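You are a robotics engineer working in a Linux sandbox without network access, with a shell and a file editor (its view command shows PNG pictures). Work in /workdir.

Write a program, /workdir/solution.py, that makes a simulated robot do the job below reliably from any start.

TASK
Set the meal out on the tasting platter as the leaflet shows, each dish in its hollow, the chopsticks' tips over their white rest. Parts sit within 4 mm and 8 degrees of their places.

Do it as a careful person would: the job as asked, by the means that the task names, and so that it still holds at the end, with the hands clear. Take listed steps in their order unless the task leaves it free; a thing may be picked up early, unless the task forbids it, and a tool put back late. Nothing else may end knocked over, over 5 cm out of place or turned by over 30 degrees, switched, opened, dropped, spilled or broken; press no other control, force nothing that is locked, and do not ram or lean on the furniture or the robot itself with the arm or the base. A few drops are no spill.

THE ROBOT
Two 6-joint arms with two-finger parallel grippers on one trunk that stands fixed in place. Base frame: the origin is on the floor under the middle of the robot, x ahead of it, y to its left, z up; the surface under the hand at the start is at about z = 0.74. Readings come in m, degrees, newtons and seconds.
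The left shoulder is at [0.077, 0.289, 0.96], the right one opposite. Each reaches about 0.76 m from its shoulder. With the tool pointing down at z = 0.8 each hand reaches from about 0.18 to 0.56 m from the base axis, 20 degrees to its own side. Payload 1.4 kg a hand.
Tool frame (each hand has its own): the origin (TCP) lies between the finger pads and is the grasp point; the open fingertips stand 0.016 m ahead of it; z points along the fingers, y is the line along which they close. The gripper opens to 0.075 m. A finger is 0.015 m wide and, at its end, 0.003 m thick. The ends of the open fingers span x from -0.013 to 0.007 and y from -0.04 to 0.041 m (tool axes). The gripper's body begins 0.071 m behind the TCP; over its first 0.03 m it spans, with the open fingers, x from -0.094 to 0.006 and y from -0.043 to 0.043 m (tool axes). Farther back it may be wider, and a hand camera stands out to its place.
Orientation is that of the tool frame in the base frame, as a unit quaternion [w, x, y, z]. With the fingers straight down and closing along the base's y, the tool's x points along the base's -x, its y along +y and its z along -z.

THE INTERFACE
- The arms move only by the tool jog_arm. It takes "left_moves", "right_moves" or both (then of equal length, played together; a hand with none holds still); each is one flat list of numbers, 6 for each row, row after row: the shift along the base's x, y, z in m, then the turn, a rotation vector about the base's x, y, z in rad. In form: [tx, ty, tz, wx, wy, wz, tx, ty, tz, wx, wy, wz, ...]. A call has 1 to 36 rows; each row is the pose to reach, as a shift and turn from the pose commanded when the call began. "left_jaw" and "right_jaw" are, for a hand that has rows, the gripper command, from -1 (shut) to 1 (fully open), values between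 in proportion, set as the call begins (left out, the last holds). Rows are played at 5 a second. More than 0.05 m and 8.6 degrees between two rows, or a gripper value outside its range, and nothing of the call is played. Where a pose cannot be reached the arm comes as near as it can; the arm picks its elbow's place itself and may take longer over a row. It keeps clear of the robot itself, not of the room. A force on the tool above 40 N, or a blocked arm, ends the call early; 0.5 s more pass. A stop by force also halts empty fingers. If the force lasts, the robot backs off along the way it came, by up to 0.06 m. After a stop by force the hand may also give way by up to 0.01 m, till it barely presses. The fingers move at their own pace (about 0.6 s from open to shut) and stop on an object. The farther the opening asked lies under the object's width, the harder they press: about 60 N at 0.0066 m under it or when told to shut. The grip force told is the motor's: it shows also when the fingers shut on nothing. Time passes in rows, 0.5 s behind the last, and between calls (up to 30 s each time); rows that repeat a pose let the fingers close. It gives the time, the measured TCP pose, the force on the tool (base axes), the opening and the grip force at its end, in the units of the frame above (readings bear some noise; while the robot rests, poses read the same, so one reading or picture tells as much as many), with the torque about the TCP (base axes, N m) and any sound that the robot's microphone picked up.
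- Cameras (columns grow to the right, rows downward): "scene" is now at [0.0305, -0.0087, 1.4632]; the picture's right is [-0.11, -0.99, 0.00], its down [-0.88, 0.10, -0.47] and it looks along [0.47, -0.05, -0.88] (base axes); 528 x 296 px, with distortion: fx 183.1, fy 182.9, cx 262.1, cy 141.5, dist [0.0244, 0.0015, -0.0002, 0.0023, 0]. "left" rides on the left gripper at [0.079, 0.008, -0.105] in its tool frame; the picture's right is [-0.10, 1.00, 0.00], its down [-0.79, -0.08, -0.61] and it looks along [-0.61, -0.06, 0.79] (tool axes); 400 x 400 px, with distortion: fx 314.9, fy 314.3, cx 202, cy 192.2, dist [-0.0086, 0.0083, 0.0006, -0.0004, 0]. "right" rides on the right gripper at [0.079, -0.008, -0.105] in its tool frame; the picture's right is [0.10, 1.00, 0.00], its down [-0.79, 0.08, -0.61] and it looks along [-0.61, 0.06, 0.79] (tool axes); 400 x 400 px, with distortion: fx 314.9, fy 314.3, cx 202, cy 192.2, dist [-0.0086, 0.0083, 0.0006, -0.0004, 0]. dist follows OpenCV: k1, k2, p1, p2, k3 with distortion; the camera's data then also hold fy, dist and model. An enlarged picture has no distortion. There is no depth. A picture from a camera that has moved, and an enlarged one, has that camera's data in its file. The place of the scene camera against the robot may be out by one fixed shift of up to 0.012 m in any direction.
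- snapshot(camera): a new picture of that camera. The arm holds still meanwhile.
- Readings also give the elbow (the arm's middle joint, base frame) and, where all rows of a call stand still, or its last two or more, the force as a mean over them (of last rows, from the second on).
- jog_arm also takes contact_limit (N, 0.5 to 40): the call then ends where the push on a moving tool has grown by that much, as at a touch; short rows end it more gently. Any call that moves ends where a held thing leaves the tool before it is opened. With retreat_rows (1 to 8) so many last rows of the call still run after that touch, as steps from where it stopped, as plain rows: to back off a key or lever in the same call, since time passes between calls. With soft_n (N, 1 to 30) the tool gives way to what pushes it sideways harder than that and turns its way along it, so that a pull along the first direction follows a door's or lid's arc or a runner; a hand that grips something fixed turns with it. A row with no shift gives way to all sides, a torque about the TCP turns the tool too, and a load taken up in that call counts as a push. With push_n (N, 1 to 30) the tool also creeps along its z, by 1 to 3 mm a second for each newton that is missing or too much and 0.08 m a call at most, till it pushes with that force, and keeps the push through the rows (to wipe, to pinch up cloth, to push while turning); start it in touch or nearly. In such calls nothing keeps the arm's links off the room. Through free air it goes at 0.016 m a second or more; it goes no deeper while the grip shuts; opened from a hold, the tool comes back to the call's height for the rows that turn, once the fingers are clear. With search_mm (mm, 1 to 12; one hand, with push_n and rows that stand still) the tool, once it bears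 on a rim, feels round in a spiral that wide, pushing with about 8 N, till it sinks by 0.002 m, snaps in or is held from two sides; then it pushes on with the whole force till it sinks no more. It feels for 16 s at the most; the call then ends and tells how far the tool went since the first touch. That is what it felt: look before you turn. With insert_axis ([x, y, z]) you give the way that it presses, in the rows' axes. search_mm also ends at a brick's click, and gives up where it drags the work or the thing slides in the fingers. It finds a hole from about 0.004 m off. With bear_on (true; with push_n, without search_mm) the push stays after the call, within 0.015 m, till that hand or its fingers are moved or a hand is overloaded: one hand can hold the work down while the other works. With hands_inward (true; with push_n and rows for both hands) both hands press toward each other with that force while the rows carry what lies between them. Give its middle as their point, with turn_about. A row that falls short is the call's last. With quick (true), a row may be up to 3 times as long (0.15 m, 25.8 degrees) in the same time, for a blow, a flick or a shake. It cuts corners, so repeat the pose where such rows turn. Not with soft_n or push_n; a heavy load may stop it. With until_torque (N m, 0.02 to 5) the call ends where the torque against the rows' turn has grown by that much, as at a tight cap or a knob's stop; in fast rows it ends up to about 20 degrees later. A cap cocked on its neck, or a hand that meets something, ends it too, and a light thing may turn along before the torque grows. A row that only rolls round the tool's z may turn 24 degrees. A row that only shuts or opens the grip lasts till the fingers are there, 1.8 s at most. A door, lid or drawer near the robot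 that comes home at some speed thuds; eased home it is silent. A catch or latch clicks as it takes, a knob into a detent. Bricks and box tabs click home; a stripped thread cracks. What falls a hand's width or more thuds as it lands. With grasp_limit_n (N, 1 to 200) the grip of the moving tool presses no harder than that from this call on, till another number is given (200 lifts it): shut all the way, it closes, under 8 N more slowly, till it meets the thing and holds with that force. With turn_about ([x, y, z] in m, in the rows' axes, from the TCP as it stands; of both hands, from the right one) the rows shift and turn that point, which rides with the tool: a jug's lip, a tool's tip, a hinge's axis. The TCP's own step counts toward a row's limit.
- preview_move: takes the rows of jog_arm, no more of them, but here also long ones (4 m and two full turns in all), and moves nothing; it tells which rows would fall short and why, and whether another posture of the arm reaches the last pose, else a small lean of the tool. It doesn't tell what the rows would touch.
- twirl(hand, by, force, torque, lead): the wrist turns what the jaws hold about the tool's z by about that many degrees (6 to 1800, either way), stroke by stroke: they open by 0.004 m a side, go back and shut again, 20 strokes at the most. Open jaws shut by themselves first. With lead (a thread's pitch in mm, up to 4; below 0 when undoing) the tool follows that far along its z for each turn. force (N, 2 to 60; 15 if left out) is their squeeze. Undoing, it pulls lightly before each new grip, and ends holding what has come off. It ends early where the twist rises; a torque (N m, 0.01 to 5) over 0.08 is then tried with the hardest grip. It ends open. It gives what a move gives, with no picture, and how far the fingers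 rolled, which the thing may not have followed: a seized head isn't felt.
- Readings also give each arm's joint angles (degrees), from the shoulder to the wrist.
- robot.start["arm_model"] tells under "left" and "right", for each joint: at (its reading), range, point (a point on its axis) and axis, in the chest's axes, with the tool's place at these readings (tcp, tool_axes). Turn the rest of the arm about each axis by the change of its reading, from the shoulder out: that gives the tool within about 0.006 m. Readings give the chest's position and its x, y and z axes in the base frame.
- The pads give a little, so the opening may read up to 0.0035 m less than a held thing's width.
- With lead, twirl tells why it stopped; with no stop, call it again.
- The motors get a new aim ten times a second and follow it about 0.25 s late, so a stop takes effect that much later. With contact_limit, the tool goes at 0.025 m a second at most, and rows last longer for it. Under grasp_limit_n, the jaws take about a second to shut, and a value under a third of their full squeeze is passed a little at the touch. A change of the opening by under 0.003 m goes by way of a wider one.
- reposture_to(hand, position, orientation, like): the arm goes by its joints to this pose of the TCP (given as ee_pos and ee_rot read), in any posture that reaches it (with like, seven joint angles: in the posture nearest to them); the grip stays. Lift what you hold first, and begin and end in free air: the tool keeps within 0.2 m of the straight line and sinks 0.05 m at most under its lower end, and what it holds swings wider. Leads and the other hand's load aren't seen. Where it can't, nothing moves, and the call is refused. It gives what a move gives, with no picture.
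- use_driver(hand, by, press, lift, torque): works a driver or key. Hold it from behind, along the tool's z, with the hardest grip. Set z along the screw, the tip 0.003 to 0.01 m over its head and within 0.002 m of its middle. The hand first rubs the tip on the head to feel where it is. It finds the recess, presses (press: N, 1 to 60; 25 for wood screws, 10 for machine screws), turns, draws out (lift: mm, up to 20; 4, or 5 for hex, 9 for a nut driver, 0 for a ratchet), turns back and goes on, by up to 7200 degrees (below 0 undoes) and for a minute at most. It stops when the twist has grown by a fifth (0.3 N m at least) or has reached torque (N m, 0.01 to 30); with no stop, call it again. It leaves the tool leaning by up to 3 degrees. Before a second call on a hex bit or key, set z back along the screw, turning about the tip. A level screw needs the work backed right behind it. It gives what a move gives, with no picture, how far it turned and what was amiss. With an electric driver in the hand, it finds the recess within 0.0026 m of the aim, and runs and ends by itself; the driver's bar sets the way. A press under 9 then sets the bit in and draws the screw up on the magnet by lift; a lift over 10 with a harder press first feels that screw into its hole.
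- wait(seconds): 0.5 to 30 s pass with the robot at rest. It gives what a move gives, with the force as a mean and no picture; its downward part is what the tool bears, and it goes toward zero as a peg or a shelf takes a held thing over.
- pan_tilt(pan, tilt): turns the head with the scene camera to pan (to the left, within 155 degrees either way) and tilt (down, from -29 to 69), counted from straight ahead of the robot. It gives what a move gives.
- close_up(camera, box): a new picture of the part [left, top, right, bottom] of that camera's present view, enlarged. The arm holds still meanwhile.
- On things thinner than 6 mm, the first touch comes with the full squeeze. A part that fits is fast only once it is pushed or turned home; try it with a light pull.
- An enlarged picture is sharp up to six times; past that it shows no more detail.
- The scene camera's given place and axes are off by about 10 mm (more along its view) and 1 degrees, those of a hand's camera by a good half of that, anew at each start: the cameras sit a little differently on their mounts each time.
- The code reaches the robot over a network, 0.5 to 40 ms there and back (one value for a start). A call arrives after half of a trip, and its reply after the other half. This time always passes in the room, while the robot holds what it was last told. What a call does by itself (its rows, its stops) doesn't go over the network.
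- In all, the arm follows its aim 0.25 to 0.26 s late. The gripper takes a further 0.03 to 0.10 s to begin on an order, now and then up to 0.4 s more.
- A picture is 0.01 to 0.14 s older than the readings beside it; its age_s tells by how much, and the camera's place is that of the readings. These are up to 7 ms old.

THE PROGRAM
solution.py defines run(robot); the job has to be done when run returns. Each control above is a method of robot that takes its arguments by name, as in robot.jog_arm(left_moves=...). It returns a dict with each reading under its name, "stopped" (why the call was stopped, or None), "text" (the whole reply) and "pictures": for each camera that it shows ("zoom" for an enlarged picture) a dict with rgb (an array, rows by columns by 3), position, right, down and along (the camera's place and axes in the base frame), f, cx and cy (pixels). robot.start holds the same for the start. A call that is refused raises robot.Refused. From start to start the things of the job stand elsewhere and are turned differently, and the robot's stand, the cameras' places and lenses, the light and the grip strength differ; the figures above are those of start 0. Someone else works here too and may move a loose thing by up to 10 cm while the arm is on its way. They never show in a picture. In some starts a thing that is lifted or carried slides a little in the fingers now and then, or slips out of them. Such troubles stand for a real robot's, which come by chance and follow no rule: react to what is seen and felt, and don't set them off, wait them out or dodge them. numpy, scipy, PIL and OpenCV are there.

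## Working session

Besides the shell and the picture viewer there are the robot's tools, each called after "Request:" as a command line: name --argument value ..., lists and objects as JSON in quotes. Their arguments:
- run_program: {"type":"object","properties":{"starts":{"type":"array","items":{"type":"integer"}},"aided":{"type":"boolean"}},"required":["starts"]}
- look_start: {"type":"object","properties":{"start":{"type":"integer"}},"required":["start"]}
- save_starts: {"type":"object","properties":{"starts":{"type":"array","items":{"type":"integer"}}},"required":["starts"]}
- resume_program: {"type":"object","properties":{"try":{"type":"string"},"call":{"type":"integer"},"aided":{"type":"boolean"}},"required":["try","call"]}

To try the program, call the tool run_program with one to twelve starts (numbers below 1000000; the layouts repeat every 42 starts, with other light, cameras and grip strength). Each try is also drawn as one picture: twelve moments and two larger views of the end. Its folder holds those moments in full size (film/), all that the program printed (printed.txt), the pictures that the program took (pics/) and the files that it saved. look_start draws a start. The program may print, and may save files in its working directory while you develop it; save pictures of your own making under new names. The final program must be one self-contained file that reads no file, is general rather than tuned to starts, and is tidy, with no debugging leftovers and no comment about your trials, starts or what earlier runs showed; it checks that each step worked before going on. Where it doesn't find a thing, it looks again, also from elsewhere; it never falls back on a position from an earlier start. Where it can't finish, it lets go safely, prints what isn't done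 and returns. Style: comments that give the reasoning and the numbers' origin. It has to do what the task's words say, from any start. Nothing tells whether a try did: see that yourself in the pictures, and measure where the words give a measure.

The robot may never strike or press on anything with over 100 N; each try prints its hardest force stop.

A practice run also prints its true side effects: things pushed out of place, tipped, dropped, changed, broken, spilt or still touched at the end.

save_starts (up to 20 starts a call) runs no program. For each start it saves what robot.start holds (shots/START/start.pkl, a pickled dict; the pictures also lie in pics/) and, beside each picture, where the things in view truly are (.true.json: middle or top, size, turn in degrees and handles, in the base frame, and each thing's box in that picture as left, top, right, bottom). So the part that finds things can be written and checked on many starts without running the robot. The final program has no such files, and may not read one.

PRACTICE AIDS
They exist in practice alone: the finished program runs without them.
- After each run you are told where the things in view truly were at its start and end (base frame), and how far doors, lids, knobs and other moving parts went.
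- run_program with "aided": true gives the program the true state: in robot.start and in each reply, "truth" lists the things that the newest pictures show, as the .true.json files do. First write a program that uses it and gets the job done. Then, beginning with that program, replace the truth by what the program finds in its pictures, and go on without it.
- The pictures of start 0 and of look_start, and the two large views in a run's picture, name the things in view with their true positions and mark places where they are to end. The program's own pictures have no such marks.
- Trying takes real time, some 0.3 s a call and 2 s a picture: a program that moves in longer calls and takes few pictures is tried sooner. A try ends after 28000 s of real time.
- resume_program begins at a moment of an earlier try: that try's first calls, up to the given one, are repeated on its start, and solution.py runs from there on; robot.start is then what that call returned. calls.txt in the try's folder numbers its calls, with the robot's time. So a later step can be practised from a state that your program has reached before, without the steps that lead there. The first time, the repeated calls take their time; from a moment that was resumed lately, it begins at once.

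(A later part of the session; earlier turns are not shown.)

```bash
cd /workdir; cat src/78_fallen.py src/80_sight.py
```

```text
# ---------------------------------------------------------------- things that have fallen

def edge_maps(picture):
    """For eight directions, how clearly an edge lies across each. Speckles, which have edges in all
    directions, count for little; what is hidden counts as a faint edge."""
    dx, dy = (cv2.Sobel(picture.colour, -1, *order) / Solid.CONTRAST / 4 for order in ((1, 0), (0, 1)))
    steps = np.array([np.linalg.norm(c * dx + s * dy, axis=-1) for c, s, _ in ring(16)[:8]])
    clear = np.float32(np.clip(steps - np.roll(steps, 4, 0), 0, 1.5) / 1.5)
    return np.array([cv2.GaussianBlur(np.where(picture.hidden, 0.3, cv2.dilate(one, np.ones((3, 3)))), (0, 0), 1.5)
                     for one in clear], np.float32)


def sweep(shape, pose, pictures, maps):
    """The shape's best place within 30 mm of a pose, by the edges of all the pictures: merit and pose."""
    steps = np.arange(-15, 16) * 2 * MM
    shifts = np.stack(np.meshgrid(steps, steps, steps), -1).reshape(len(steps), -1, 3)
    merit, reach = 0, 70                  # pixels
    for picture, evidence in zip(pictures, maps):
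        edges = Edges(shape, pose, picture, 0)
        ways = np.round(np.arctan2(*edges.normals.T[::-1]) / np.pi * 8).astype(int) % 8
        total = sum((cv2.getRectSubPix(evidence[way], (2 * reach + 1,) * 2, tuple(np.round(pixel)))
                     for way, pixel in zip(ways, edges.pixels)), np.zeros((2 * reach + 1,) * 2, np.float32))
        moved = picture.project(pose[:3, 3] + shifts) - picture.project(pose[:3, 3])
        merit = merit + sample(total, moved + reach) / max(len(ways), 20)
    return merit.max(), shift(*shifts.reshape(-1, 3)[merit.argmax()]) @ pose


def fit_any_way(kind, pictures, point):
    """The share of edges and the pose of a thing that lies anyhow with its middle near a point."""
    shape, maps = Reframed(kind.shape, shift(*-kind.middle[:3])), [edge_maps(picture) for picture in pictures]
    # It stands, or is tipped about one of its own axes. Only the pot's outline differs upside down.
    ways = [turn("z", yaw * DEG) @ turn(axis, tilt * DEG) for axis in ("x" if kind.half_x == kind.half_y else "xy")
            for tilt in range(0, 181 if kind is POT else 91, 18) for yaw in range(0, 360, 15)
            if tilt or axis == "x" and yaw < 360 / len(kind.turns)]
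    rough = sorted((sweep(shape, shift(*point) @ way, pictures, maps) for way in ways), key=lambda option: -option[0])
    poses = [Fit(shape, pictures, pose, resting(3 * MM, 3 * MM, 10 * DEG, 10 * DEG), reaches=(6, 5, 4, 4)).pose
             for _, pose in rough[:12]]
    poses += [pose @ turn("y", np.pi) for pose in poses if kind is REST]      # its grooves tell its top

    def share(pose):
        doubt = resting(1.2 * MM, 1.2 * MM, DEG, DEG)     # of each camera's pose
        hits = np.concatenate([Fit(shape, [picture], pose, doubt, reaches=(4, 3)).hits for picture in pictures])
        return hits.sum() / max(len(hits), 50)

    pose = max(poses, key=share)
    over = pose @ turn("x", np.pi)
    upward = top_seen(kind, pictures, pose @ shape.pose) - top_seen(kind, pictures, over @ shape.pose)
    return share(pose), (pose if upward >= 0 else over) @ shape.pose


# The channel in which the topping shows, and half the least spread that it gives there.
TOPPINGS = {LASAGNE: (2, 0.07), ROLL: (2, 0.025), COOKIE: (0, 0.04)}


def top_seen(kind, pictures, pose):
    """Above 0 if the face that the pose takes for the thing's top looks like it, below 0 if not."""
    spots = np.stack(np.broadcast_arrays(*np.meshgrid(*[np.linspace(-0.6, 0.6, 25)] * 2), 0.94), -1)
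    points, votes = apply(pose, spots * (kind.half_x, kind.half_y, kind.height)), 0
    for picture in pictures:
        pixels, facing = picture.project(points), unit(picture.eye - points[12, 12]) @ pose[:3, 2]
        if facing < 0.25 or not picture.inside(pixels).all() or sample(picture.hidden, pixels).any():
            continue
        face = sample(picture.colour, pixels)
        if kind in TOPPINGS:
            channel, least = TOPPINGS[kind]
            pattern = face[..., channel] - cv2.medianBlur(face, 5)[..., channel] * (kind is COOKIE)   # less its gloss
            votes += facing * np.sign(pattern.std() - least)
        elif kind in SUSHI.values():
            # The filling runs through: green, orange and purple follow each other clockwise only on the top.
            _, warmth, green = np.moveaxis(face - np.median(face, (0, 1)), -1, 0)
            a, b, c = (spots[shade >= 0.7 * shade.max()].mean(0) for shade in (green, warmth, -green - warmth))
            votes -= facing * np.sign(np.cross(b - a, c - a)[2])
    return votes


class Toppled(Kind):
    """A thing that lies or leans, as a kind of its own. Its frame is level, with y near the hinge:
    the line about which it has to be turned back. The ways to put it down turn it so far that it
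    falls onto its underside, or, if it is upside down, onto its side."""

    def __init__(self, kind, pose):
        tilt, hinge = tilt_of(pose), unit(np.cross(pose[:3, 2], (0, 0, 1)))
        over = tilt > 125 * DEG
        own = np.argmax(kind.halves if over else np.abs(hinge @ pose[:3, :2]))
        line = hinge if kind.round else unit(pose[:3, own] * (1, 1, 0)) * np.sign(pose[:3, own] @ hinge)
        corners, middle = apply(pose, kind.shape.corners), pose @ kind.middle
        # The outlines reach about 2 mm under the things, with their shadows.
        self.frame = upright(*middle[:2], corners[:, 2].min() + 2 * MM, np.arctan2(-line[0], line[1]))
        shape = Reframed(kind.shape, inv(self.frame) @ pose)
        half_x, half_y, height = np.abs(shape.corners).max(0)
        # With the pads on the hinge, the hand only has to pitch. Across it, a finger ends under the thing.
        grips = [(yaw, offset, 0.1 * bool(offset)) for yaw in (0, 180) for offset in either_way(5) if half_y < 0.034]
        grips += [(yaw, 0, 2) for yaw in (90, 270) if half_x < 0.034 or not grips]
        super().__init__(kind.name, (half_x, half_y), height, shape, kind.colours, 1,
                         np.unique(np.maximum(height / MM / 2 - np.array([8, 4, 0]), 4)), grips, (-15, -25, -33, -40))
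        self.hull = shape.corners
        # It falls the right way if it is let go short of the brink, where it would balance on an edge.
        brink = np.arctan2(kind.halves[-1 - own * (not kind.round)], kind.height / 2)
        shortfalls, drops = np.array([*product((0, 0.25, 0.45, 0.6, 0.7), (0, 3 * MM))]).T
        angles = tilt - np.pi / 2 - shortfalls * (np.pi / 2 - brink) if over else np.maximum(tilt - shortfalls * brink, 0)
        # Where there is no room for a hold that allows the turn, it is first moved as it lies.
        angles, costs = np.r_[angles, 0], np.r_[(shortfalls / 0.5) ** 2 + drops / (3 * MM), 12]
        ways = twist(np.outer(angles, (0, 0, 0, *(line if over else hinge) @ self.frame[:3, :3])))
        ways = ways @ shift(*-self.middle[:3])
        ways = shift(z=np.r_[drops, 0] - MM - apply(ways, self.hull)[..., 2].min(1)) @ ways
        room = hand_at(ways @ self.holds[:, None], opening_for(self, self.holds, False)[:, None])[..., 2].min(-1)
        self.hold_costs += np.where(room > MM, costs + 3 * wanting(room, 9 * MM), np.inf).min(1)
        self.put_ways = (ALL_ROUND[:, None] @ ways).reshape(-1, 4, 4), np.tile(costs, len(ALL_ROUND))

    def withdrawn(self, poses):
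        """A finger that lies under the thing is drawn out level."""
        back = -0.035 * unit(poses[..., :3, 2] * (1, 1, 0)) * (np.abs(poses[..., 2, 1, None]) > 0.4)
        return shift(*np.moveaxis(back, -1, 0)) @ poses


# ---------------------------------------------------------------- finding things

TRAYS = {"left": (0.115, 0.08), "right": (0.115, 0.095)}          # half sides
LEAFLET = np.array([(x, y, z) for x, z in ((-0.006, 0), (0.15, 0.27), (0.2, 0)) for y in (-0.215, 0.215)])
PLATE_POINTS = np.array([*product(np.linspace(0, PLATE[3], 11), np.linspace(-1, 1, 43) * PLATE[4], (0.86, PLATE[5]))])
TRAY_FLOOR = 0.004
RIM_HALF, RIM_TOP = 0.006, 0.013          # a rim is 4 mm wide and 11 high; the rest is for the errors of eye and arm
HOLDER, HOLDER_SEAT, HOLDER_TOP = (0.065, 0.026), 0.018, 0.022
TOLERANCE = np.array([0.3, 0.04, 0.04])   # of a colour: about twice its spread over things and lights
# Large and plain things first, so that no part of them is taken for a smaller one. The sushi kinds
# have one shape, so they vie for each piece.
SEARCH_ORDER = ([LASAGNE], [COOKIE], [ROLL], list(SUSHI.values()), [POT], [STICK], [REST])
WHITE = 0.8                               # all that is this much brighter than the table counts as white
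# Where a kind's colour is read, if not at its top: the sauce, a chopstick on its holder, and the middle
# of what is white all over.
COLOUR_LEVELS = {POT: 0.024, STICK: 0.021, ROLL: 0.024, REST: 0.017}
LIKE = 0.14                               # the least merit of its colours
SEEN = 0.55                               # the least share of a thing's edges that must be found
WELL_SEEN = 0.68                          # the same if it may lie anyhow, which lets more things fit
LEANING = 9 * DEG                         # twice the error of a tilt, or the tilt on a hollow's rim


def is_grey(colour):
    return (np.abs(colour[..., 1]) < 0.04) & (np.abs(colour[..., 2]) < 0.035)


def likeness(picture, points, colour):
    """From 0 to 1, how like that colour the panorama is at these points."""
    seen = sample(picture.smooth, picture.project(points))
    return np.exp(-0.5 * (((seen - colour) / (TOLERANCE + 0.2 * np.abs(colour))) ** 2).sum(-1))


def resting(aside, up, tilt, yaw):
    return spread(aside, aside, up, tilt, tilt, yaw)


def fit_thing(kind, picture, pose, covariance):
    """The best fit from the expected pose and from searches round it. Stripes and the hollows' rims
    make false fits, so each way in which the thing may lie far off is searched apart."""
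    lever = np.repeat([1, max(kind.halves) * (not kind.round)], 3)
    values, vectors = np.linalg.eigh(covariance * np.outer(lever, lever))
    steps = [covariance @ (lever * vector) / np.sqrt(value)
             for value, vector in zip(values, vectors.T) if value > (2.5 * MM) ** 2]
    starts = [pose, search(kind.shape, picture, pose, covariance)] + [
        search(kind.shape, picture, pose @ twist(way * step), covariance / 3) for step in steps for way in (-1.5, 1.5)]

    def merit(fit):
        drift = untwist(inv(pose) @ fit.pose)
        return fit.share * min(len(fit.hits) / 20, 1) - 0.005 * drift @ np.linalg.solve(covariance, drift)

    return max((Fit(kind.shape, [picture], pose, covariance, start, (4, 3, 3)) for start in starts), key=merit)


class Sight:
    """Keeps the world up to date with what the cameras show."""

    def __init__(self, eyes, world):
        self.eyes, self.world, self.cal = eyes, world, eyes.cal
        self.let_downs = []               # kinds and spots at which the hand did not find them
        self.bare = np.full(PLAN.shape, np.nan)           # each spot's colour when it was first seen free
        self.astray = False               # a hand's camera looked at the platter's place and missed it

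    # ------------------------------------------------ the scene camera

    def survey(self):
        """Find everything anew. Both hands have to be parked."""
        close_up = self.watch_platter()
        self.panorama = self.eyes.panorama()
        self.read_table(self.panorama, close_up)

    def watch_platter(self):
        riders = [apply(inv(self.cal.platter()), thing.hull) for thing in self.world.things]
        self.cal.loosen_platter(2 * MM)
        for anew in (not riders, True):
            picture = self.eyes.find_platter() if anew else self.eyes.platter_close_up(self.cal.platter())
            if self.eyes.fit_platter(picture, [apply(self.cal.platter(), hull) for hull in riders], hunt=True).good:
                return picture
        self.eyes.aim_head()
        raise Trouble("the platter is not to be seen")

    def read_table(self, panorama, close_up):
        panorama.hide(PLATE_POINTS)
        self.lift_shade(panorama)
        self.map_room(panorama)
        self.map_table(panorama)
        before, self.world.things = self.world.things, []
        self.find_things(panorama, close_up)
        # What only a hand's camera can see still stands in the way; it is measured anew before it is taken.
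        for thing in before:
            if not thing.touched and not self.on_platter(thing.pose):
                self.world.add(thing)

    def find_things(self, picture, close_up):
        """Add to the world what it lacks and this picture shows."""
        picture.hide(apply(self.leaflet, LEAFLET))
        for kinds in SEARCH_ORDER:
            options = []
            for kind in filter(self.world.missing, kinds):
                for colour, pose in self.candidates(kind, picture):
                    share, pose = self.refine(kind, pose, close_up if self.on_platter(pose) else picture)
                    thing = Thing(kind, pose)
                    # Each time that a thing could not be got at a spot makes it less likely to be there.
                    share -= 0.12 * sum(other is kind and np.linalg.norm(spot - thing.middle) < 0.01
                                        for other, spot in self.let_downs)
                    options += [(colour * share ** 2, thing)] * bool(share > SEEN)
            for _, thing in sorted(options, key=lambda option: -option[0]):
                self.world.add(thing)

    def find_strays(self, kinds):
        """A thing that has fallen may look quite unlike itself. So if one of these kinds is missing, it is
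        guessed to be where the table has changed most, though no known thing stands there."""
        picture = self.panorama
        for thing in self.world.things:
            picture.hide(thing.hull)
        pixels = picture.project(PLAN + (0, 0, 0.02))
        free = self.area & (sample(picture.hidden, pixels, cv2.INTER_NEAREST) == 0)
        plan = np.where(free[..., None], sample(picture.smooth, pixels), np.nan)
        self.bare = np.where(np.isnan(self.bare), plan, self.bare)
        change = np.nan_to_num(np.clip(np.linalg.norm((plan - self.bare) / TOLERANCE, axis=-1) - 0.5, 0, 1))
        for kind in (kind for kind in kinds if self.world.missing(kind) and kind is not STICK):
            merits = cv2.GaussianBlur(change, (0, 0), 0.01 / CELL)
            for spot in (spot for other, spot in self.let_downs if other is kind):
                merits[covers(shift(*spot), (0.03, 0.03), PLAN)] *= 0.7
            if merits.max() > 0.4:
                spot = shift(*PLAN[np.unravel_index(merits.argmax(), merits.shape)])
                self.world.add(Thing(kind, self.settled(kind, spot, picture), guessed=True))
                change[covers(spot, (0.035, 0.035), PLAN)] = 0

    def on_platter(self, pose):
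        return covers(self.cal.platter(), PLATTER_HALF, pose[:3, 3])

    def lift_shade(self, picture):
        """Count the brightness from the grey table's, with the robot's shadow on it evened out."""
        light, grey = picture.colour[..., 0], is_grey(picture.colour) & (picture.hidden == 0)
        table = picture.outline(PLAN[covers(self.cal.platter(), (0.5, 0.2), PLAN)][::7]) > 0
        usual = np.median(light[grey & table] if (grey & table).sum() > 500 else light)
        weight = np.float32(grey & (light < usual + 0.25))
        # The shadow's edge runs along the picture's rows.
        total, count = (cv2.blur(cv2.blur(values, (71, 7)), (71, 7)) for values in (weight * (light - usual), weight))
        shade = np.minimum(total / (count + 0.01), 0)
        picture.balance(self.eyes.gains[picture.name] * np.exp(-1.1 * shade)[..., None])
        picture.smooth = np.minimum(cv2.GaussianBlur(picture.colour, (0, 0), 1.0) - np.float32([usual, 0, 0]), WHITE)

    def map_room(self, picture):
        """The leaflet, the wall, and the part of the table that things may be on."""
        plan = sample(picture.smooth, picture.project(PLAN))
        self.site = self.cal.platter()[:3, 3]
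        x, y, _ = np.moveaxis(PLAN - self.site, -1, 0)
        # The leaflet's foot is a line, 0.42 m long, with white paper behind it and the table before.
        paper = np.clip((plan[..., 0] - 0.3) / 0.4, 0, 1) * (x > -0.05) * (np.abs(y) < 0.35)
        self.leaflet = best_match(paper, np.arange(-24, 25, 2) * DEG, lambda x, y: (np.abs(x) < 0.02) * np.where(
            (x > 0) & (np.abs(y) < 0.21), 1, -1.0 * (np.abs(y) < 0.24)))
        # The table is 1.3 m wide, with the platter within 0.07 m of its middle and 0.27 m or more from
        # its front edge. The wall is 0.1 m from its left edge; the forearm reaches 0.05 m beyond the wrist.
        ended = (is_grey(plan)[np.abs(x[:, 0]) < 0.2].mean(0) < 0.6) & (y[0] > 0.58) | (y[0] > 0.7)
        edge = PLAN[0, ended, 1].min(initial=PLAN[0, -1, 1])
        self.area = (np.abs(PLAN[..., 1] - edge + 0.65) < 0.64) & (x > -0.28) & (PLAN[..., 0] < 0.83)
        self.room = [block(self.leaflet @ shift(0.1), 0.1, 0.21, TABLE + 0.08),
                     block(self.leaflet @ shift(0.115), 0.085, 0.21, TABLE + 0.3),
                     block(shift(0.5, edge + 0.15), 1.0, 0.1, 2.0)]

    def map_table(self, picture):
        """The trays to both sides of the platter, the chopsticks' holder before it, and the bare spots."""
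        pixels = picture.project(PLAN + (0, 0, 0.007))
        plan = sample(picture.smooth, pixels)
        open_view = self.area & (sample(picture.hidden, pixels, cv2.INTER_NEAREST) == 0)
        x, y, _ = np.moveaxis(PLAN - self.site, -1, 0)
        warm = np.clip((plan[..., 1] - 0.045) / 0.08, 0, 1) * open_view
        warm *= ~covers(self.cal.platter(), PLATTER_HALF + 0.012, PLAN)
        self.trays, rims = [], []
        for side, (half_x, half_y) in TRAYS.items():
            halves = np.array([half_x, half_y])
            tray = best_match(warm * (y * SIDE[side] > 0), np.arange(-32, 33, 2) * DEG, patch(*halves, against=0.5))
            self.trays.append((tray, halves))
            for sign in (-1, 1):
                rims += [block(tray @ shift(x=sign * half_x), RIM_HALF, half_y, TABLE + RIM_TOP),
                         block(tray @ shift(y=sign * half_y), half_x, RIM_HALF, TABLE + RIM_TOP)]
            warm = warm * ~covers(tray, halves + 0.012, PLAN)
        warm *= np.abs(y) < 0.35
        self.holder = best_match(warm, np.arange(0, 180, 3) * DEG, patch(*HOLDER, against=0.7), 0.1)
        self.world.fixtures = self.room + rims + [block(self.holder, *HOLDER, TABLE + 0.004)] + [
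            block(self.holder @ shift(end), 0.011, 0.028, TABLE + HOLDER_TOP) for end in (-0.055, 0.055)]
        bare = is_grey(plan) & (np.abs(plan[..., 0]) < 0.45) & open_view
        spots = (cv2.distanceTransform(np.uint8(bare), cv2.DIST_L2, 5) * CELL > 0.04) & (np.abs(y) < 0.45) & (x < 0.12)
        self.world.free_spots = PLAN[::8, ::8][spots[::8, ::8]]

    def ground(self, points):
        """The points brought down onto what lies under them: table, tray or platter."""
        z = TABLE + np.max([TRAY_FLOOR * covers(tray, halves, points) for tray, halves in self.trays]
                           + [PLATTER_TOP * covers(self.cal.platter(), PLATTER_HALF, points)], 0)
        return np.concatenate([points[..., :2], z[..., None]], -1)

    def candidates(self, kind, picture):
        """The poses at which a kind's colours fit best, outside the things found so far, with their merits."""
        ground, halves = self.ground(PLAN), kind.halves
        top = ground + (0, 0, COLOUR_LEVELS.get(kind, kind.height - 2 * MM))
        taken = picture.hidden.copy()
        for thing in self.world.things:
            taken |= picture.outline(apply(thing.pose, thing.kind.shape.corners))
        pixels = picture.project(top)
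        free = picture.inside(pixels) & (sample(taken, pixels, cv2.INTER_NEAREST) == 0)
        period = 1 if kind.round else 360 / max(len(kind.turns), 2)
        yaws = np.arange(0, period, 3 if kind is STICK else 7.5) * DEG
        halves = np.array((0.075, 0.003) if kind is STICK else np.subtract(halves, 2 * MM))
        template = patch(*halves, band=0.008, against=0.0 if "side" in kind.colours else 0.5 if kind is REST else 0.3)
        merits = match(likeness(picture, top, kind.colours["top"]) * free, yaws, template, 1.42 * halves.max() + 0.015)
        merits *= self.area
        if "middle" in kind.colours:
            merits *= cv2.blur(likeness(picture, top, kind.colours["middle"]), (3, 3))
        if "side" in kind.colours:
            toward = unit((picture.eye - ground) * (1, 1, 0)) * kind.shape.corners[0, 0]
            merits *= np.mean([likeness(picture, (ground + top) / 2 + toward @ T[:3, :3], kind.colours["side"])
                               for T in turn("z", np.array([-40, 0, 40]) * DEG)], 0)
        options = []
        # A thing's own hollow is a likelier spot than any other.
        for place in (self.cal.platter() @ place for there, place in PLACES if there is kind is not STICK):
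            merit = 1.6 * merits[:, covers(place, (0.005, 0.005), PLAN)].max(initial=0)
            options += [(merit, place)] * bool(merit > LIKE)
        for _ in range(self.world.missing(kind) + 2):
            k, i, j = np.unravel_index(merits.argmax(), merits.shape)
            merit, pose = merits[k, i, j], upright(*ground[i, j], yaws[k])
            if merit < LIKE:
                break
            options.append((merit, self.as_stick(picture, raised(pose, 0.021)) if kind is STICK else pose))
            merits[:, covers(pose, halves[[0, -1]] + 0.01, PLAN)] = 0
        return options

    def as_stick(self, picture, red):
        """A chopstick's pose from the top of its red part: which way its tip lies, and on what."""
        lines = np.stack(np.broadcast_arrays(np.arange(-0.095, -0.05, 0.003), np.arange(-8, 9)[:, None] * MM, 0), -1)

        def tip_seen(way):
            """A thin streak of bare wood, unlike what lies to both sides of it."""
            like = likeness(picture, apply(way, lines), STICK_TIP).mean(1)
            return (like[4:-4] - np.maximum(like[:-8], like[8:])).max()

        pose = max((way @ shift(-0.03) for way in (red, red @ turn("z", np.pi))), key=tip_seen)
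        return self.settled(STICK, raised(pose, -STICK.height), picture)

    def settled(self, kind, pose, picture):
        """The pose slid along the line of sight till the thing rests on what is there."""
        pixel = picture.project(apply(pose, np.array([(0, 0, 0.7 * kind.height)])))

        def at(z):
            return upright(*picture.on_plane(pixel, z + 0.7 * kind.height)[0, :2], z, yaw_of(pose))

        # Where it would lie in a hollow, on the rests or on the holder, with the half sides of each.
        seats = [(self.cal.platter() @ place, (0.04, 0.016) if kind is STICK else (0.005, 0.005))
                 for there, place in PLACES if there is kind]
        seats += [(raised(self.holder, HOLDER_SEAT), (0.05, 0.025))] * (kind is STICK)
        for seat, halves in seats:
            if covers(seat, halves, at(seat[2, 3])[:3, 3]):
                return at(seat[2, 3])
        levels = TABLE + np.array([PLATTER_TOP, TRAY_FLOOR, 0])
        return next(at(z) for z in levels if self.ground(at(z)[:3, 3])[2] > z - MM)

    def refine(self, kind, pose, picture):
        """A candidate's share of edges and its exact pose."""
        doubt = resting(4 * MM, 0.5 * MM, 0.7 * DEG, (2 if kind is STICK else 6) * DEG)
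        fit = fit_thing(kind, picture, pose, doubt)
        fit = Fit(kind.shape, [picture], self.settled(kind, fit.pose, picture), doubt, reaches=(3, 3))
        return fit.share * min(len(fit.hits) / 20, 1), fit.pose

    # ------------------------------------------------ the hand cameras

    def look(self, arm):
        """A picture from the hand. Where it shows the platter, that sets the hand's pose right."""
        picture = self.eyes.take(arm.side)
        picture.hide(PLATE_POINTS)
        hulls = [thing.hull for thing in self.world.things]
        fit = self.eyes.fit_platter(picture, hulls)
        if not fit.good and len(fit.hits) > 60:
            self.cal.loosen_platter(3 * MM)
            fit = self.eyes.fit_platter(picture, hulls, hunt=True)
        self.astray = len(fit.hits) > 60 and fit.share < 0.35
        return picture

    def look_round(self, arm):
        picture = self.look(arm)
        self.lift_shade(picture)
        self.find_things(picture, picture)

    def examine(self, thing, pictures):
        """Find out from several pictures how a thing lies. If it is as was thought, its pose stays."""
        kind = thing.kind
        for picture, other in product(pictures, self.world.things):
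            if other is not thing and not other.guessed:
                picture.hide(other.hull, 0)
        share, pose = fit_any_way(kind, pictures, thing.middle) if len(pictures) > 1 else (0, None)
        if share > WELL_SEEN:
            middle = pose @ kind.middle
            if tilt_of(pose) > LEANING:
                thing.kind = Toppled(kind, pose)
                thing.pose = thing.kind.frame
            elif thing.guessed or np.linalg.norm(middle[:3] - thing.middle) > 5 * MM:
                thing.pose = upright(*(middle - kind.middle)[:3], yaw_of(pose))
        elif thing.guessed:
            self.let_downs.append((kind, thing.middle))
            raise Trouble(f"the {kind.name} is not where it seemed to be")

    def locate(self, thing, arm, sigma, again=False):
        """Measure a thing that stands before the hand. A second look may fail where the robot's plate
        has come in the way; then the first one holds."""
        picture = self.look(arm)
        distance = np.linalg.norm(thing.middle - picture.eye)
        for other in self.world.things:
            if other is not thing and (other.kind is STICK or np.linalg.norm(other.middle - picture.eye) < distance):
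                picture.hide(other.hull, 1)
        turning = (1 if thing.kind is STICK else 3) * DEG
        fit = fit_thing(thing.kind, picture, thing.pose, resting(sigma, 1.5 * MM, 1.5 * DEG, turning))
        if fit.share >= SEEN and fit.hits.sum() >= 12:
            thing.pose = fit.pose
        elif not (again and (picture.outline(PLATE_POINTS) & picture.outline(thing.hull)).any()):
            self.let_downs.append((thing.kind, thing.middle))
            raise Trouble(f"the {thing.kind.name} is not where it was")

    def in_hand(self, thing, arm, hold):
        """The hold that a thing is in, and whether it has slid from the given one. Between the pads it can
        slide, and swing about the closing line. A slide along the camera's view hardly shows, so without
        one across it, it takes a far better fit to believe in it."""
        thing.pose = arm.pose @ inv(hold)
        picture = self.look(arm)
        thing.pose = arm.pose @ inv(hold)
        pads = hold @ shift(*PAD_MIDDLE) @ turn("y", -37 * DEG)
        to_thing = (untwist(pads @ twist(1e-6 * np.eye(6)) @ inv(pads)) / 1e-6).T
        doubts = (spread(1.2 * MM, 0.8 * MM, 0.7 * MM, 0.7 * DEG, 1 * DEG, 1 * DEG),
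                  spread(5 * MM, 0.8 * MM, 5 * MM, 0.7 * DEG, 5 * DEG, (1 if thing.kind is STICK else 3) * DEG))
        firm, slid = (fit_thing(thing.kind, picture, thing.pose, to_thing @ doubt @ to_thing.T) for doubt in doubts)
        aside = np.linalg.norm((firm.pose - thing.pose) @ thing.kind.middle) > 2.5 * MM
        fit = slid if slid.share > firm.share + (0.03 if aside else 0.18) else firm
        if fit.share > 0.45:
            thing.pose = fit.pose
        return inv(thing.pose) @ arm.pose, fit is slid
```

```bash
cd /workdir; cat src/90_job.py
```

```text
# ---------------------------------------------------------------- the job

GRIP_FORCE = 12.0                         # ample for 100 g, and gentle on food
# Views of the platter that turn every joint: yaw from the bearing, pitch, lean, distance.
CALIBRATION_VIEWS = [(0, 0, 0, 0.33), (-45, 0, 0, 0.28), (45, 0, 0, 0.28), (0, 25, 0, 0.30),
                     (0, 0, 20, 0.26), (0, 0, -20, 0.26), (-75, 0, 0, 0.24), (75, 0, 0, 0.24), (0, 35, 0, 0.2)]
# Views of the table on an arm's own side: x, y, and yaw from the bearing. The first look along the robot's front.
SEARCH_VIEWS = [(0.25, 0.05, -70), (0.27, 0.3, -100), (0.4, 0.45, 0), (0.45, 0.2, 0), (0.65, 0.35, 0), (0.6, 0.05, 0)]
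# Views that show a thing from all sides: yaw from the bearing, and pitch.
ROUND_VIEWS = [(-95, 0), (-30, -20), (0, 0), (95, 0)]
# The task allows 4 mm and 8 degrees. A part that has just been put down is set right unless it is
# well within that; one that has been passed is touched again only if it has come to the limit.
WELL_IN, FAIRLY_IN, JUST_IN = (2.5 * MM, 5 * DEG), (3.2 * MM, 6.5 * DEG), (3.8 * MM, 7.5 * DEG)
TRIES, TROUBLES = 12, 30                  # the most tries for each part, and mishaps in all


def parked(side):
    """Out of the scene camera's way and the other arm's; on the left, short of the wall."""
    bearing = {"left": 42, "right": -65}[side] * DEG
    return shift(*shoulder(side)) @ turn("z", bearing) @ shift(0.21, 0, 0.045) @ pointing(0, 8 * DEG)


def nearest_turn(kind, pose):
    return kind.turns[np.abs(wrap(yaw_of(kind.turns) - yaw_of(pose))).argmin()]


def skew_of(kind, hold):
    return wrap(np.arctan2(hold[1, 1], hold[0, 1]), np.pi / 2) * (not kind.round)


def squared(kind, hold, excess=0.0):
    """The hold after the pads have centred the thing and turned a flat side toward them. Friction may
    jam it first: about 2 degrees stay for each millimetre by which the opening exceeds its width."""
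    skew, jam = skew_of(kind, hold), max(excess, 0) / MM * 2 * DEG
    hold = turn("z", np.clip(skew, -jam, jam) - skew) @ hold
    if kind is STICK:
        middle = shift(*kind.middle[:3])
        hold = middle @ turn("x", -wrap(np.arctan2(hold[2, 1], hold[1, 1]), np.pi / 2)) @ inv(middle) @ hold
    closing = unit(hold[:3, 1] * (1, 1, 0))
    return shift(*-closing * (closing @ (hold @ (*PAD_MIDDLE, 1))[:3])) @ hold


class Part:
    """One of the leaflet's parts: its kind, its place on the platter, and how work on it stands."""

    def __init__(self, kind, place):
        self.kind, self.place = kind, place
        self.tries, self.placings, self.passed = 0, 0, False
        self.suspect = False              # it fell, or was let go before the hand was quite at its place

    def limits(self):
        return JUST_IN if self.passed or self.placings > 3 else FAIRLY_IN if self.placings > 1 else WELL_IN


class Job:
    def __init__(self, robot):
        self.cal = Calibration()
        self.arms = {side: Arm(robot, side, self.cal) for side in SIDE}
        self.eyes = Eyes(robot, self.cal, self.arms)
        self.world = World(self.cal)
        self.planner = Planner(self.cal, self.world)
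        self.sight = Sight(self.eyes, self.world)
        self.steps = [[Part(*part) for part in step] for step in STEPS]
        self.hold = None                  # the tool's pose on the thing, while one is held
        self.first_hold = None            # the same when it was taken, or had last slid
        self.gripped = 0.0                # the opening when it was taken
        self.searches = 0
        self.shaken = []                  # the kinds that have had a mishap, the latest first

    # ------------------------------------------------ getting about

    def travel(self, arm, pose, thing=None):
        """Up as far as the things on the way call for, round the shoulder, and down to the pose."""
        points = HAND_POINTS + HAND_SPREAD * arm.opening
        if thing:
            points = np.r_[points, apply(inv(self.hold), thing.kind.hull)]
        blocks, here = self.world.blocks(thing), arm.pose
        enough = (4 if np.linalg.norm(arm.miss(pose)[:2]) < 0.03 else 12) * MM
        best = (-np.inf,)
        for z in np.arange(min(here[2, 3], pose[2, 3]), 1.01, 0.01):
            start, end = (arm.reached(raised(T, max(z - T[2, 3], 0))) for T in (here, pose))
            for inward in (0, 0.04, -0.04, 0.08, -0.08):
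                way = arc(arm.side, start, end, inward)
                own = body_room(arm.side, arm.joints(way))
                # The way need not keep farther from the robot's body than its ends do.
                room = min(clearance(apply(arm.reached(way), points), blocks).min(),
                           enough + min(own.min() - min(own[0], own[-1], 0.01), 0) / 3)
                if room > best[0] + 0.5 * MM:
                    best = room, start, end, inward
            if best[0] > enough - MM:
                break
        room, start, end, inward = best
        if room < 0:
            raise Trouble(f"the {arm.side} hand has no free way")
        if start[2, 3] > here[2, 3] + 2 * MM:
            arm.line(start)
        arm.swing(end, 0.13 if thing else 0.2, inward)
        if end[2, 3] > pose[2, 3] + 2 * MM:
            arm.line(pose, 0.06)

    def park(self, *sides):
        for side in sides:
            arm = self.arms[side]
            if np.linalg.norm(arm.miss(parked(side))) > 0.05:
                self.travel(arm, parked(side))

    def use(self, side):
        self.park(*(other for other in SIDE if other != side))
        return self.arms[side]

    def view(self, side, point, yaw, pitch=0, lean=0, distance=0.3):
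        """Aim a hand's camera at a point as asked, or else in the most like way that there is room for."""
        bearing = bearing_of(side, point)
        for nearer, steeper, share in [(0, 0, 1), (0.04, 0, 1), (0.04, 10, 1), (0.07, 10, 1), (0.07, 20, 1),
                                       (0.07, 20, 0.7), (0.1, 25, 0.7), (0.1, 30, 0.4)]:
            axes = pointing(bearing + share * yaw * DEG, (pitch + steeper) * DEG, lean * DEG)
            pose = viewing(side, point - nearer * turn("z", bearing)[:3, 0], distance, axes)
            pose[2, 3] = max(pose[2, 3], TABLE + 0.11)
            q = self.cal.joints(side, pose)
            if (joint_margin(q) > 0 and body_room(side, q) > 0.005
                    and clearance(hand_at(pose, FULL_OPENING), self.world.blocks()) > 0.025):
                self.travel(self.use(side), pose)
                return True
        return False

    # ------------------------------------------------ finding out how things stand

    def calibrate(self, side):
        seen = 0
        for view in CALIBRATION_VIEWS * 2:
            if seen < len(CALIBRATION_VIEWS) - 2 and self.view(
                    side, self.cal.platter()[:3, 3] + (0, 0.03 * SIDE[side], PLATTER_TOP), *view):
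                picture = self.eyes.take(side)
                if seen < 2:
                    self.eyes.balance_on_wood(picture)
                self.eyes.fit_fingertips(picture)
                seen += self.eyes.fit_platter(picture, [thing.hull for thing in self.world.things], hunt=seen < 5).good
        if seen < 3:
            raise Trouble(f"the {side} hand's camera does not make out the platter")
        self.arms[side].calibrated = True

    def survey(self):
        """Find everything with the scene camera, and with the hands' cameras what that one misses."""
        for side, arm in self.arms.items():
            if not arm.calibrated:
                self.park(*SIDE)
                self.sight.survey()
                self.calibrate(side)
        self.park(*SIDE)
        self.sight.survey()
        self.sight.find_strays(self.shaken + [kind for kind, _ in PLACES])
        if not self.world.complete() and self.searches < 3:
            for (x, y, yaw), side in product(SEARCH_VIEWS, SIDE):
                point = np.array([x, y * SIDE[side], TABLE])
                if not self.world.complete() and self.view(side, point, yaw * SIDE[side]):
                    self.sight.look_round(self.arms[side])
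            self.searches += not self.world.complete()

    def examine(self, thing):
        arm = self.use("left" if thing.middle[1] > 0 else "right")
        arm.jaw(FULL_OPENING, rows=2)
        self.sight.examine(thing, [self.sight.look(arm) for view in ROUND_VIEWS
                                   if self.view(arm.side, thing.middle, *view, distance=0.24)])

    def offset(self, thing, place):
        """How far a thing is from a place on the platter: the shift of its middle, and the turn."""
        kind = thing.kind
        error = inv(self.cal.platter() @ place) @ thing.pose
        error = error @ inv(nearest_turn(kind, error))
        turned = untwist(error)[3:] * (kind is not STICK, 1, not kind.round)
        return np.array([np.linalg.norm(error @ kind.middle - kind.middle), np.linalg.norm(turned)])

    def sitting(self, part, limits):
        return [thing for thing in self.world.things
                if thing.kind is part.kind and (self.offset(thing, part.place) < limits).all()]

    def next_move(self):
        """The easiest move of the first step that is not done: a thing and its part."""
        for step in self.steps:
            for part in step:
                # From above, a thing that leans on its hollow's rim may look as if it sat in it.
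                part.passed = bool(self.sitting(part, part.limits())) and not (part.suspect and part.placings < 3)
            # A thing that lies at a place belongs to that place, and has to be set right before all else.
            near = {part: self.sitting(part, (0.012 if part.kind is STICK else 0.022, np.inf)) for part in step}
            free = [thing for thing in self.world.things if not any(thing in things for things in near.values())]
            waiting = [part for part in step if not part.passed and part.tries < TRIES]
            moves = ([(thing, part) for part in waiting for thing in near[part]]
                     or [(thing, part) for part in waiting for thing in free if thing.kind is part.kind])
            if moves:
                return min(moves, key=lambda move: self.planner.direct(
                    move[0], move[0].pose, self.cal.platter() @ move[1].place)[0])
            if waiting:
                waiting[0].tries += 3
                raise Trouble(f"a {waiting[0].kind.name} is not to be seen")
            if step[0].kind is REST and not near[step[0]]:
                break                     # the chopsticks would have nothing to lie on
        return None

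    # ------------------------------------------------ taking a thing

    def take(self, arm, thing, hold):
        kind = thing.kind
        opening = opening_for(kind, hold, True)
        # The scene camera measures against the platter, so it is best for what lies on it.
        sigma = 1 * MM if self.sight.on_platter(thing.pose) and kind is not STICK else 5 * MM
        arm.jaw(opening, rows=2)
        self.travel(arm, stand_off(thing.pose @ hold))
        self.sight.locate(thing, arm, sigma)
        self.travel(arm, raised(thing.pose @ hold, kind.rise))
        self.sight.locate(thing, arm, min(sigma, 2 * MM), again=True)
        grasp = thing.pose @ hold
        if np.linalg.norm(arm.miss(grasp)[:2]) > 3 * MM:
            arm.line(raised(grasp, kind.rise), 0.04)
        if np.linalg.norm(arm.miss(grasp)[:2]) > 5 * MM:
            raise Trouble(f"the hand does not get over the {kind.name}")
        arm.line(raised(grasp, 5 * MM), 0.04)
        for _ in range(3):
            arm.line(grasp, 0.02)
            if abs(arm.miss(grasp)[2]) < 2.2 * MM:
                break
        if np.linalg.norm(arm.miss(grasp)) > 6 * MM:
            raise Trouble(f"the fingers do not get down beside the {kind.name}")
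        arm.jaw(0, rows=7, grasp_limit_n=GRIP_FORCE)
        hold = inv(thing.pose) @ arm.pose
        toppled = isinstance(kind, Toppled)
        excess = arm.opening - (kind.width(squared(kind, hold)) if kind is REST or toppled else 2 * min(kind.halves))
        leeway = (3.5 if kind is STICK else 11 if toppled else 6) * MM
        if not -leeway < excess < leeway + 4 * MM * (abs(skew_of(kind, hold)) > 9 * DEG):
            arm.jaw(opening)
            raise Trouble(f"the fingers did not close on the {kind.name}")
        self.hold = self.first_hold = squared(kind, hold, excess)
        self.gripped = arm.opening
        arm.line(raised(arm.pose, 0.02), 0.04)
        self.check_hold(arm, thing)

    def holding(self, arm):
        return self.hold is not None and arm.opening > self.gripped * 0.6

    def check_hold(self, arm, thing):
        if not self.holding(arm):
            raise Trouble(f"the {thing.kind.name} has slipped out")
        self.hold, slid = self.sight.in_hand(thing, arm, self.first_hold)
        if slid:
            self.first_hold = self.hold

    # ------------------------------------------------ putting it down

    def put(self, arm, thing, place):
        """Set the held thing down, and tell whether it got fully to its place. That is given on the
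        platter, whose pose each picture corrects."""
        def target(near):
            cost, pose = self.planner.puts(arm.side, thing, self.hold[None], self.cal.platter() @ place, near=near)
            if not np.isfinite(cost[0]):
                raise Trouble(f"the {thing.kind.name} cannot be put down as it is held")
            return pose[0] @ self.hold

        def miss():
            return (arm.pose @ inv(self.hold) - goal @ inv(self.hold))[:3, 3]

        goal = target(None)
        self.travel(arm, raised(goal, 0.015), thing)
        for last in (False, False, False, True):
            self.check_hold(arm, thing)
            if self.sight.astray and self.sight.on_platter(self.cal.platter() @ place):
                raise Trouble("the platter is not where it was")
            goal = target(arm.pose)
            arm.line(raised(goal, 0.007), 0.02)
            if np.linalg.norm(miss()[:2]) < (6 if last else 1.8) * MM:
                # The soft arm is aimed a little under the floor, so that the thing surely stands.
                arm.line(raised(goal, -0.0015), 0.015, learn=False)
                if miss()[2] > 1.0 * MM:
                    arm.line(raised(goal, -0.003), 0.015, learn=False)
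                there = np.linalg.norm(miss()[:2]) < 2.2 * MM and miss()[2] < 2.0 * MM
                if there or last:
                    self.let_go(arm, thing)
                    return there
            arm.line(raised(goal, 0.015), 0.04)
        raise Trouble(f"the hand does not get the {thing.kind.name} to its place")

    def let_go(self, arm, thing):
        thing.pose, self.hold = arm.pose @ inv(self.hold), None
        arm.jaw(min(arm.opening + 0.011, FULL_OPENING))
        if isinstance(thing.kind, Toppled):
            arm.line(raised(thing.kind.withdrawn(arm.pose), 3 * MM), 0.02, learn=False)
        arm.line(raised(arm.pose, thing.kind.rise + 0.012), 0.04)

    def back_off(self, arm, thing, origin):
        """After a trouble: what is still held goes back to where it came from, and the hand rises."""
        self.planner.failures.append((arm.side, arm.pose))
        if self.holding(arm):
            # Meanwhile, fingers that have lost the thing have the time to shut.
            with suppress(Trouble):
                arm.line(raised(arm.pose, 0.015), 0.02)
        if self.holding(arm):
            try:
                self.put(arm, thing, inv(self.cal.platter()) @ origin)
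                return
            except Trouble:
                self.lay_down(arm, thing)
        self.hold = None
        arm.line(raised(arm.pose, 0.045), 0.04)

    def lay_down(self, arm, thing):
        """The last resort: straight down onto whatever is under it."""
        for _ in range(12):
            gap = clearance(apply(arm.pose @ inv(self.hold), thing.kind.hull), self.world.blocks(thing))
            if gap > 2 * MM and self.holding(arm):
                with suppress(Trouble):
                    arm.line(raised(arm.pose, -gap), 0.03, learn=False)
        if self.holding(arm):
            arm.jaw(min(arm.opening + 0.011, FULL_OPENING))

    def move(self, thing, part):
        """Bring a thing to its place, or to where it can be taken better, or stand it up."""
        part.tries, thing.touched, kind = part.tries + 1, True, thing.kind
        if kind is not STICK and (thing.guessed or kind in self.shaken or part.placings > 1):
            self.examine(thing)
        goal, origin, spot = self.cal.platter() @ part.place, thing.pose, None
        if isinstance(thing.kind, Toppled):
            cost, side, hold, spot = self.planner.righting(thing)
            self.shaken.insert(0, kind)
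        else:
            cost, side, hold = self.planner.choose(thing, goal)
        if not np.isfinite(cost):
            self.sight.let_downs.append((kind, thing.middle))
            raise Trouble(f"the {kind.name} is out of reach")
        arm = self.use(side)
        try:
            self.take(arm, thing, hold)
            spot = self.relay_spot(arm, thing, hold, goal) if spot is None else spot
            part.suspect = not self.put(arm, thing, part.place if spot is None else inv(self.cal.platter()) @ spot)
            part.placings += spot is None
        except Trouble:
            part.suspect = True
            self.shaken.insert(0, kind)
            self.back_off(arm, thing, origin)
            raise

    def relay_spot(self, arm, thing, planned, goal):
        """Where to set the held thing down and take it anew, if that is better than the direct way."""
        direct = self.planner.puts(arm.side, thing, self.hold[None], goal)[0][0]
        # Taken well askew, a thing shifts between the pads by up to 10 mm, so it is better taken anew.
        direct += 3 * RELAY_COST * (abs(skew_of(thing.kind, planned)) > 22 * DEG)
        if direct > RELAY_COST + 0.5:
            detour, spot = self.planner.relay(arm.side, thing, self.hold, goal, self.world.spots(goal))
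            if detour + RELAY_COST < direct:
                return spot
        return None

    def work(self):
        """Look, move one thing, and look again, till nothing is left to move."""
        if self.eyes.head is None:
            for side, arm in self.arms.items():
                arm.swing(parked(side))
            self.eyes.aim_head()
        self.park(*SIDE)
        for arm in self.arms.values():
            arm.anchor()
        while True:
            self.survey()
            move = self.next_move()
            if move is None:
                return
            self.move(*move)

    def run(self):
        for _ in range(TROUBLES):
            try:
                self.work()
                break
            except Trouble as trouble:
                print("Looking again:", trouble)
        with suppress(Trouble):
            self.park(*SIDE)
        undone = [part.kind.name for step in self.steps for part in step if not self.sitting(part, (4 * MM, 8 * DEG))]
        print("Not done: " + ", ".join(undone) if undone else "The meal is set out.")


def run(robot):
    Job(robot).run()
```

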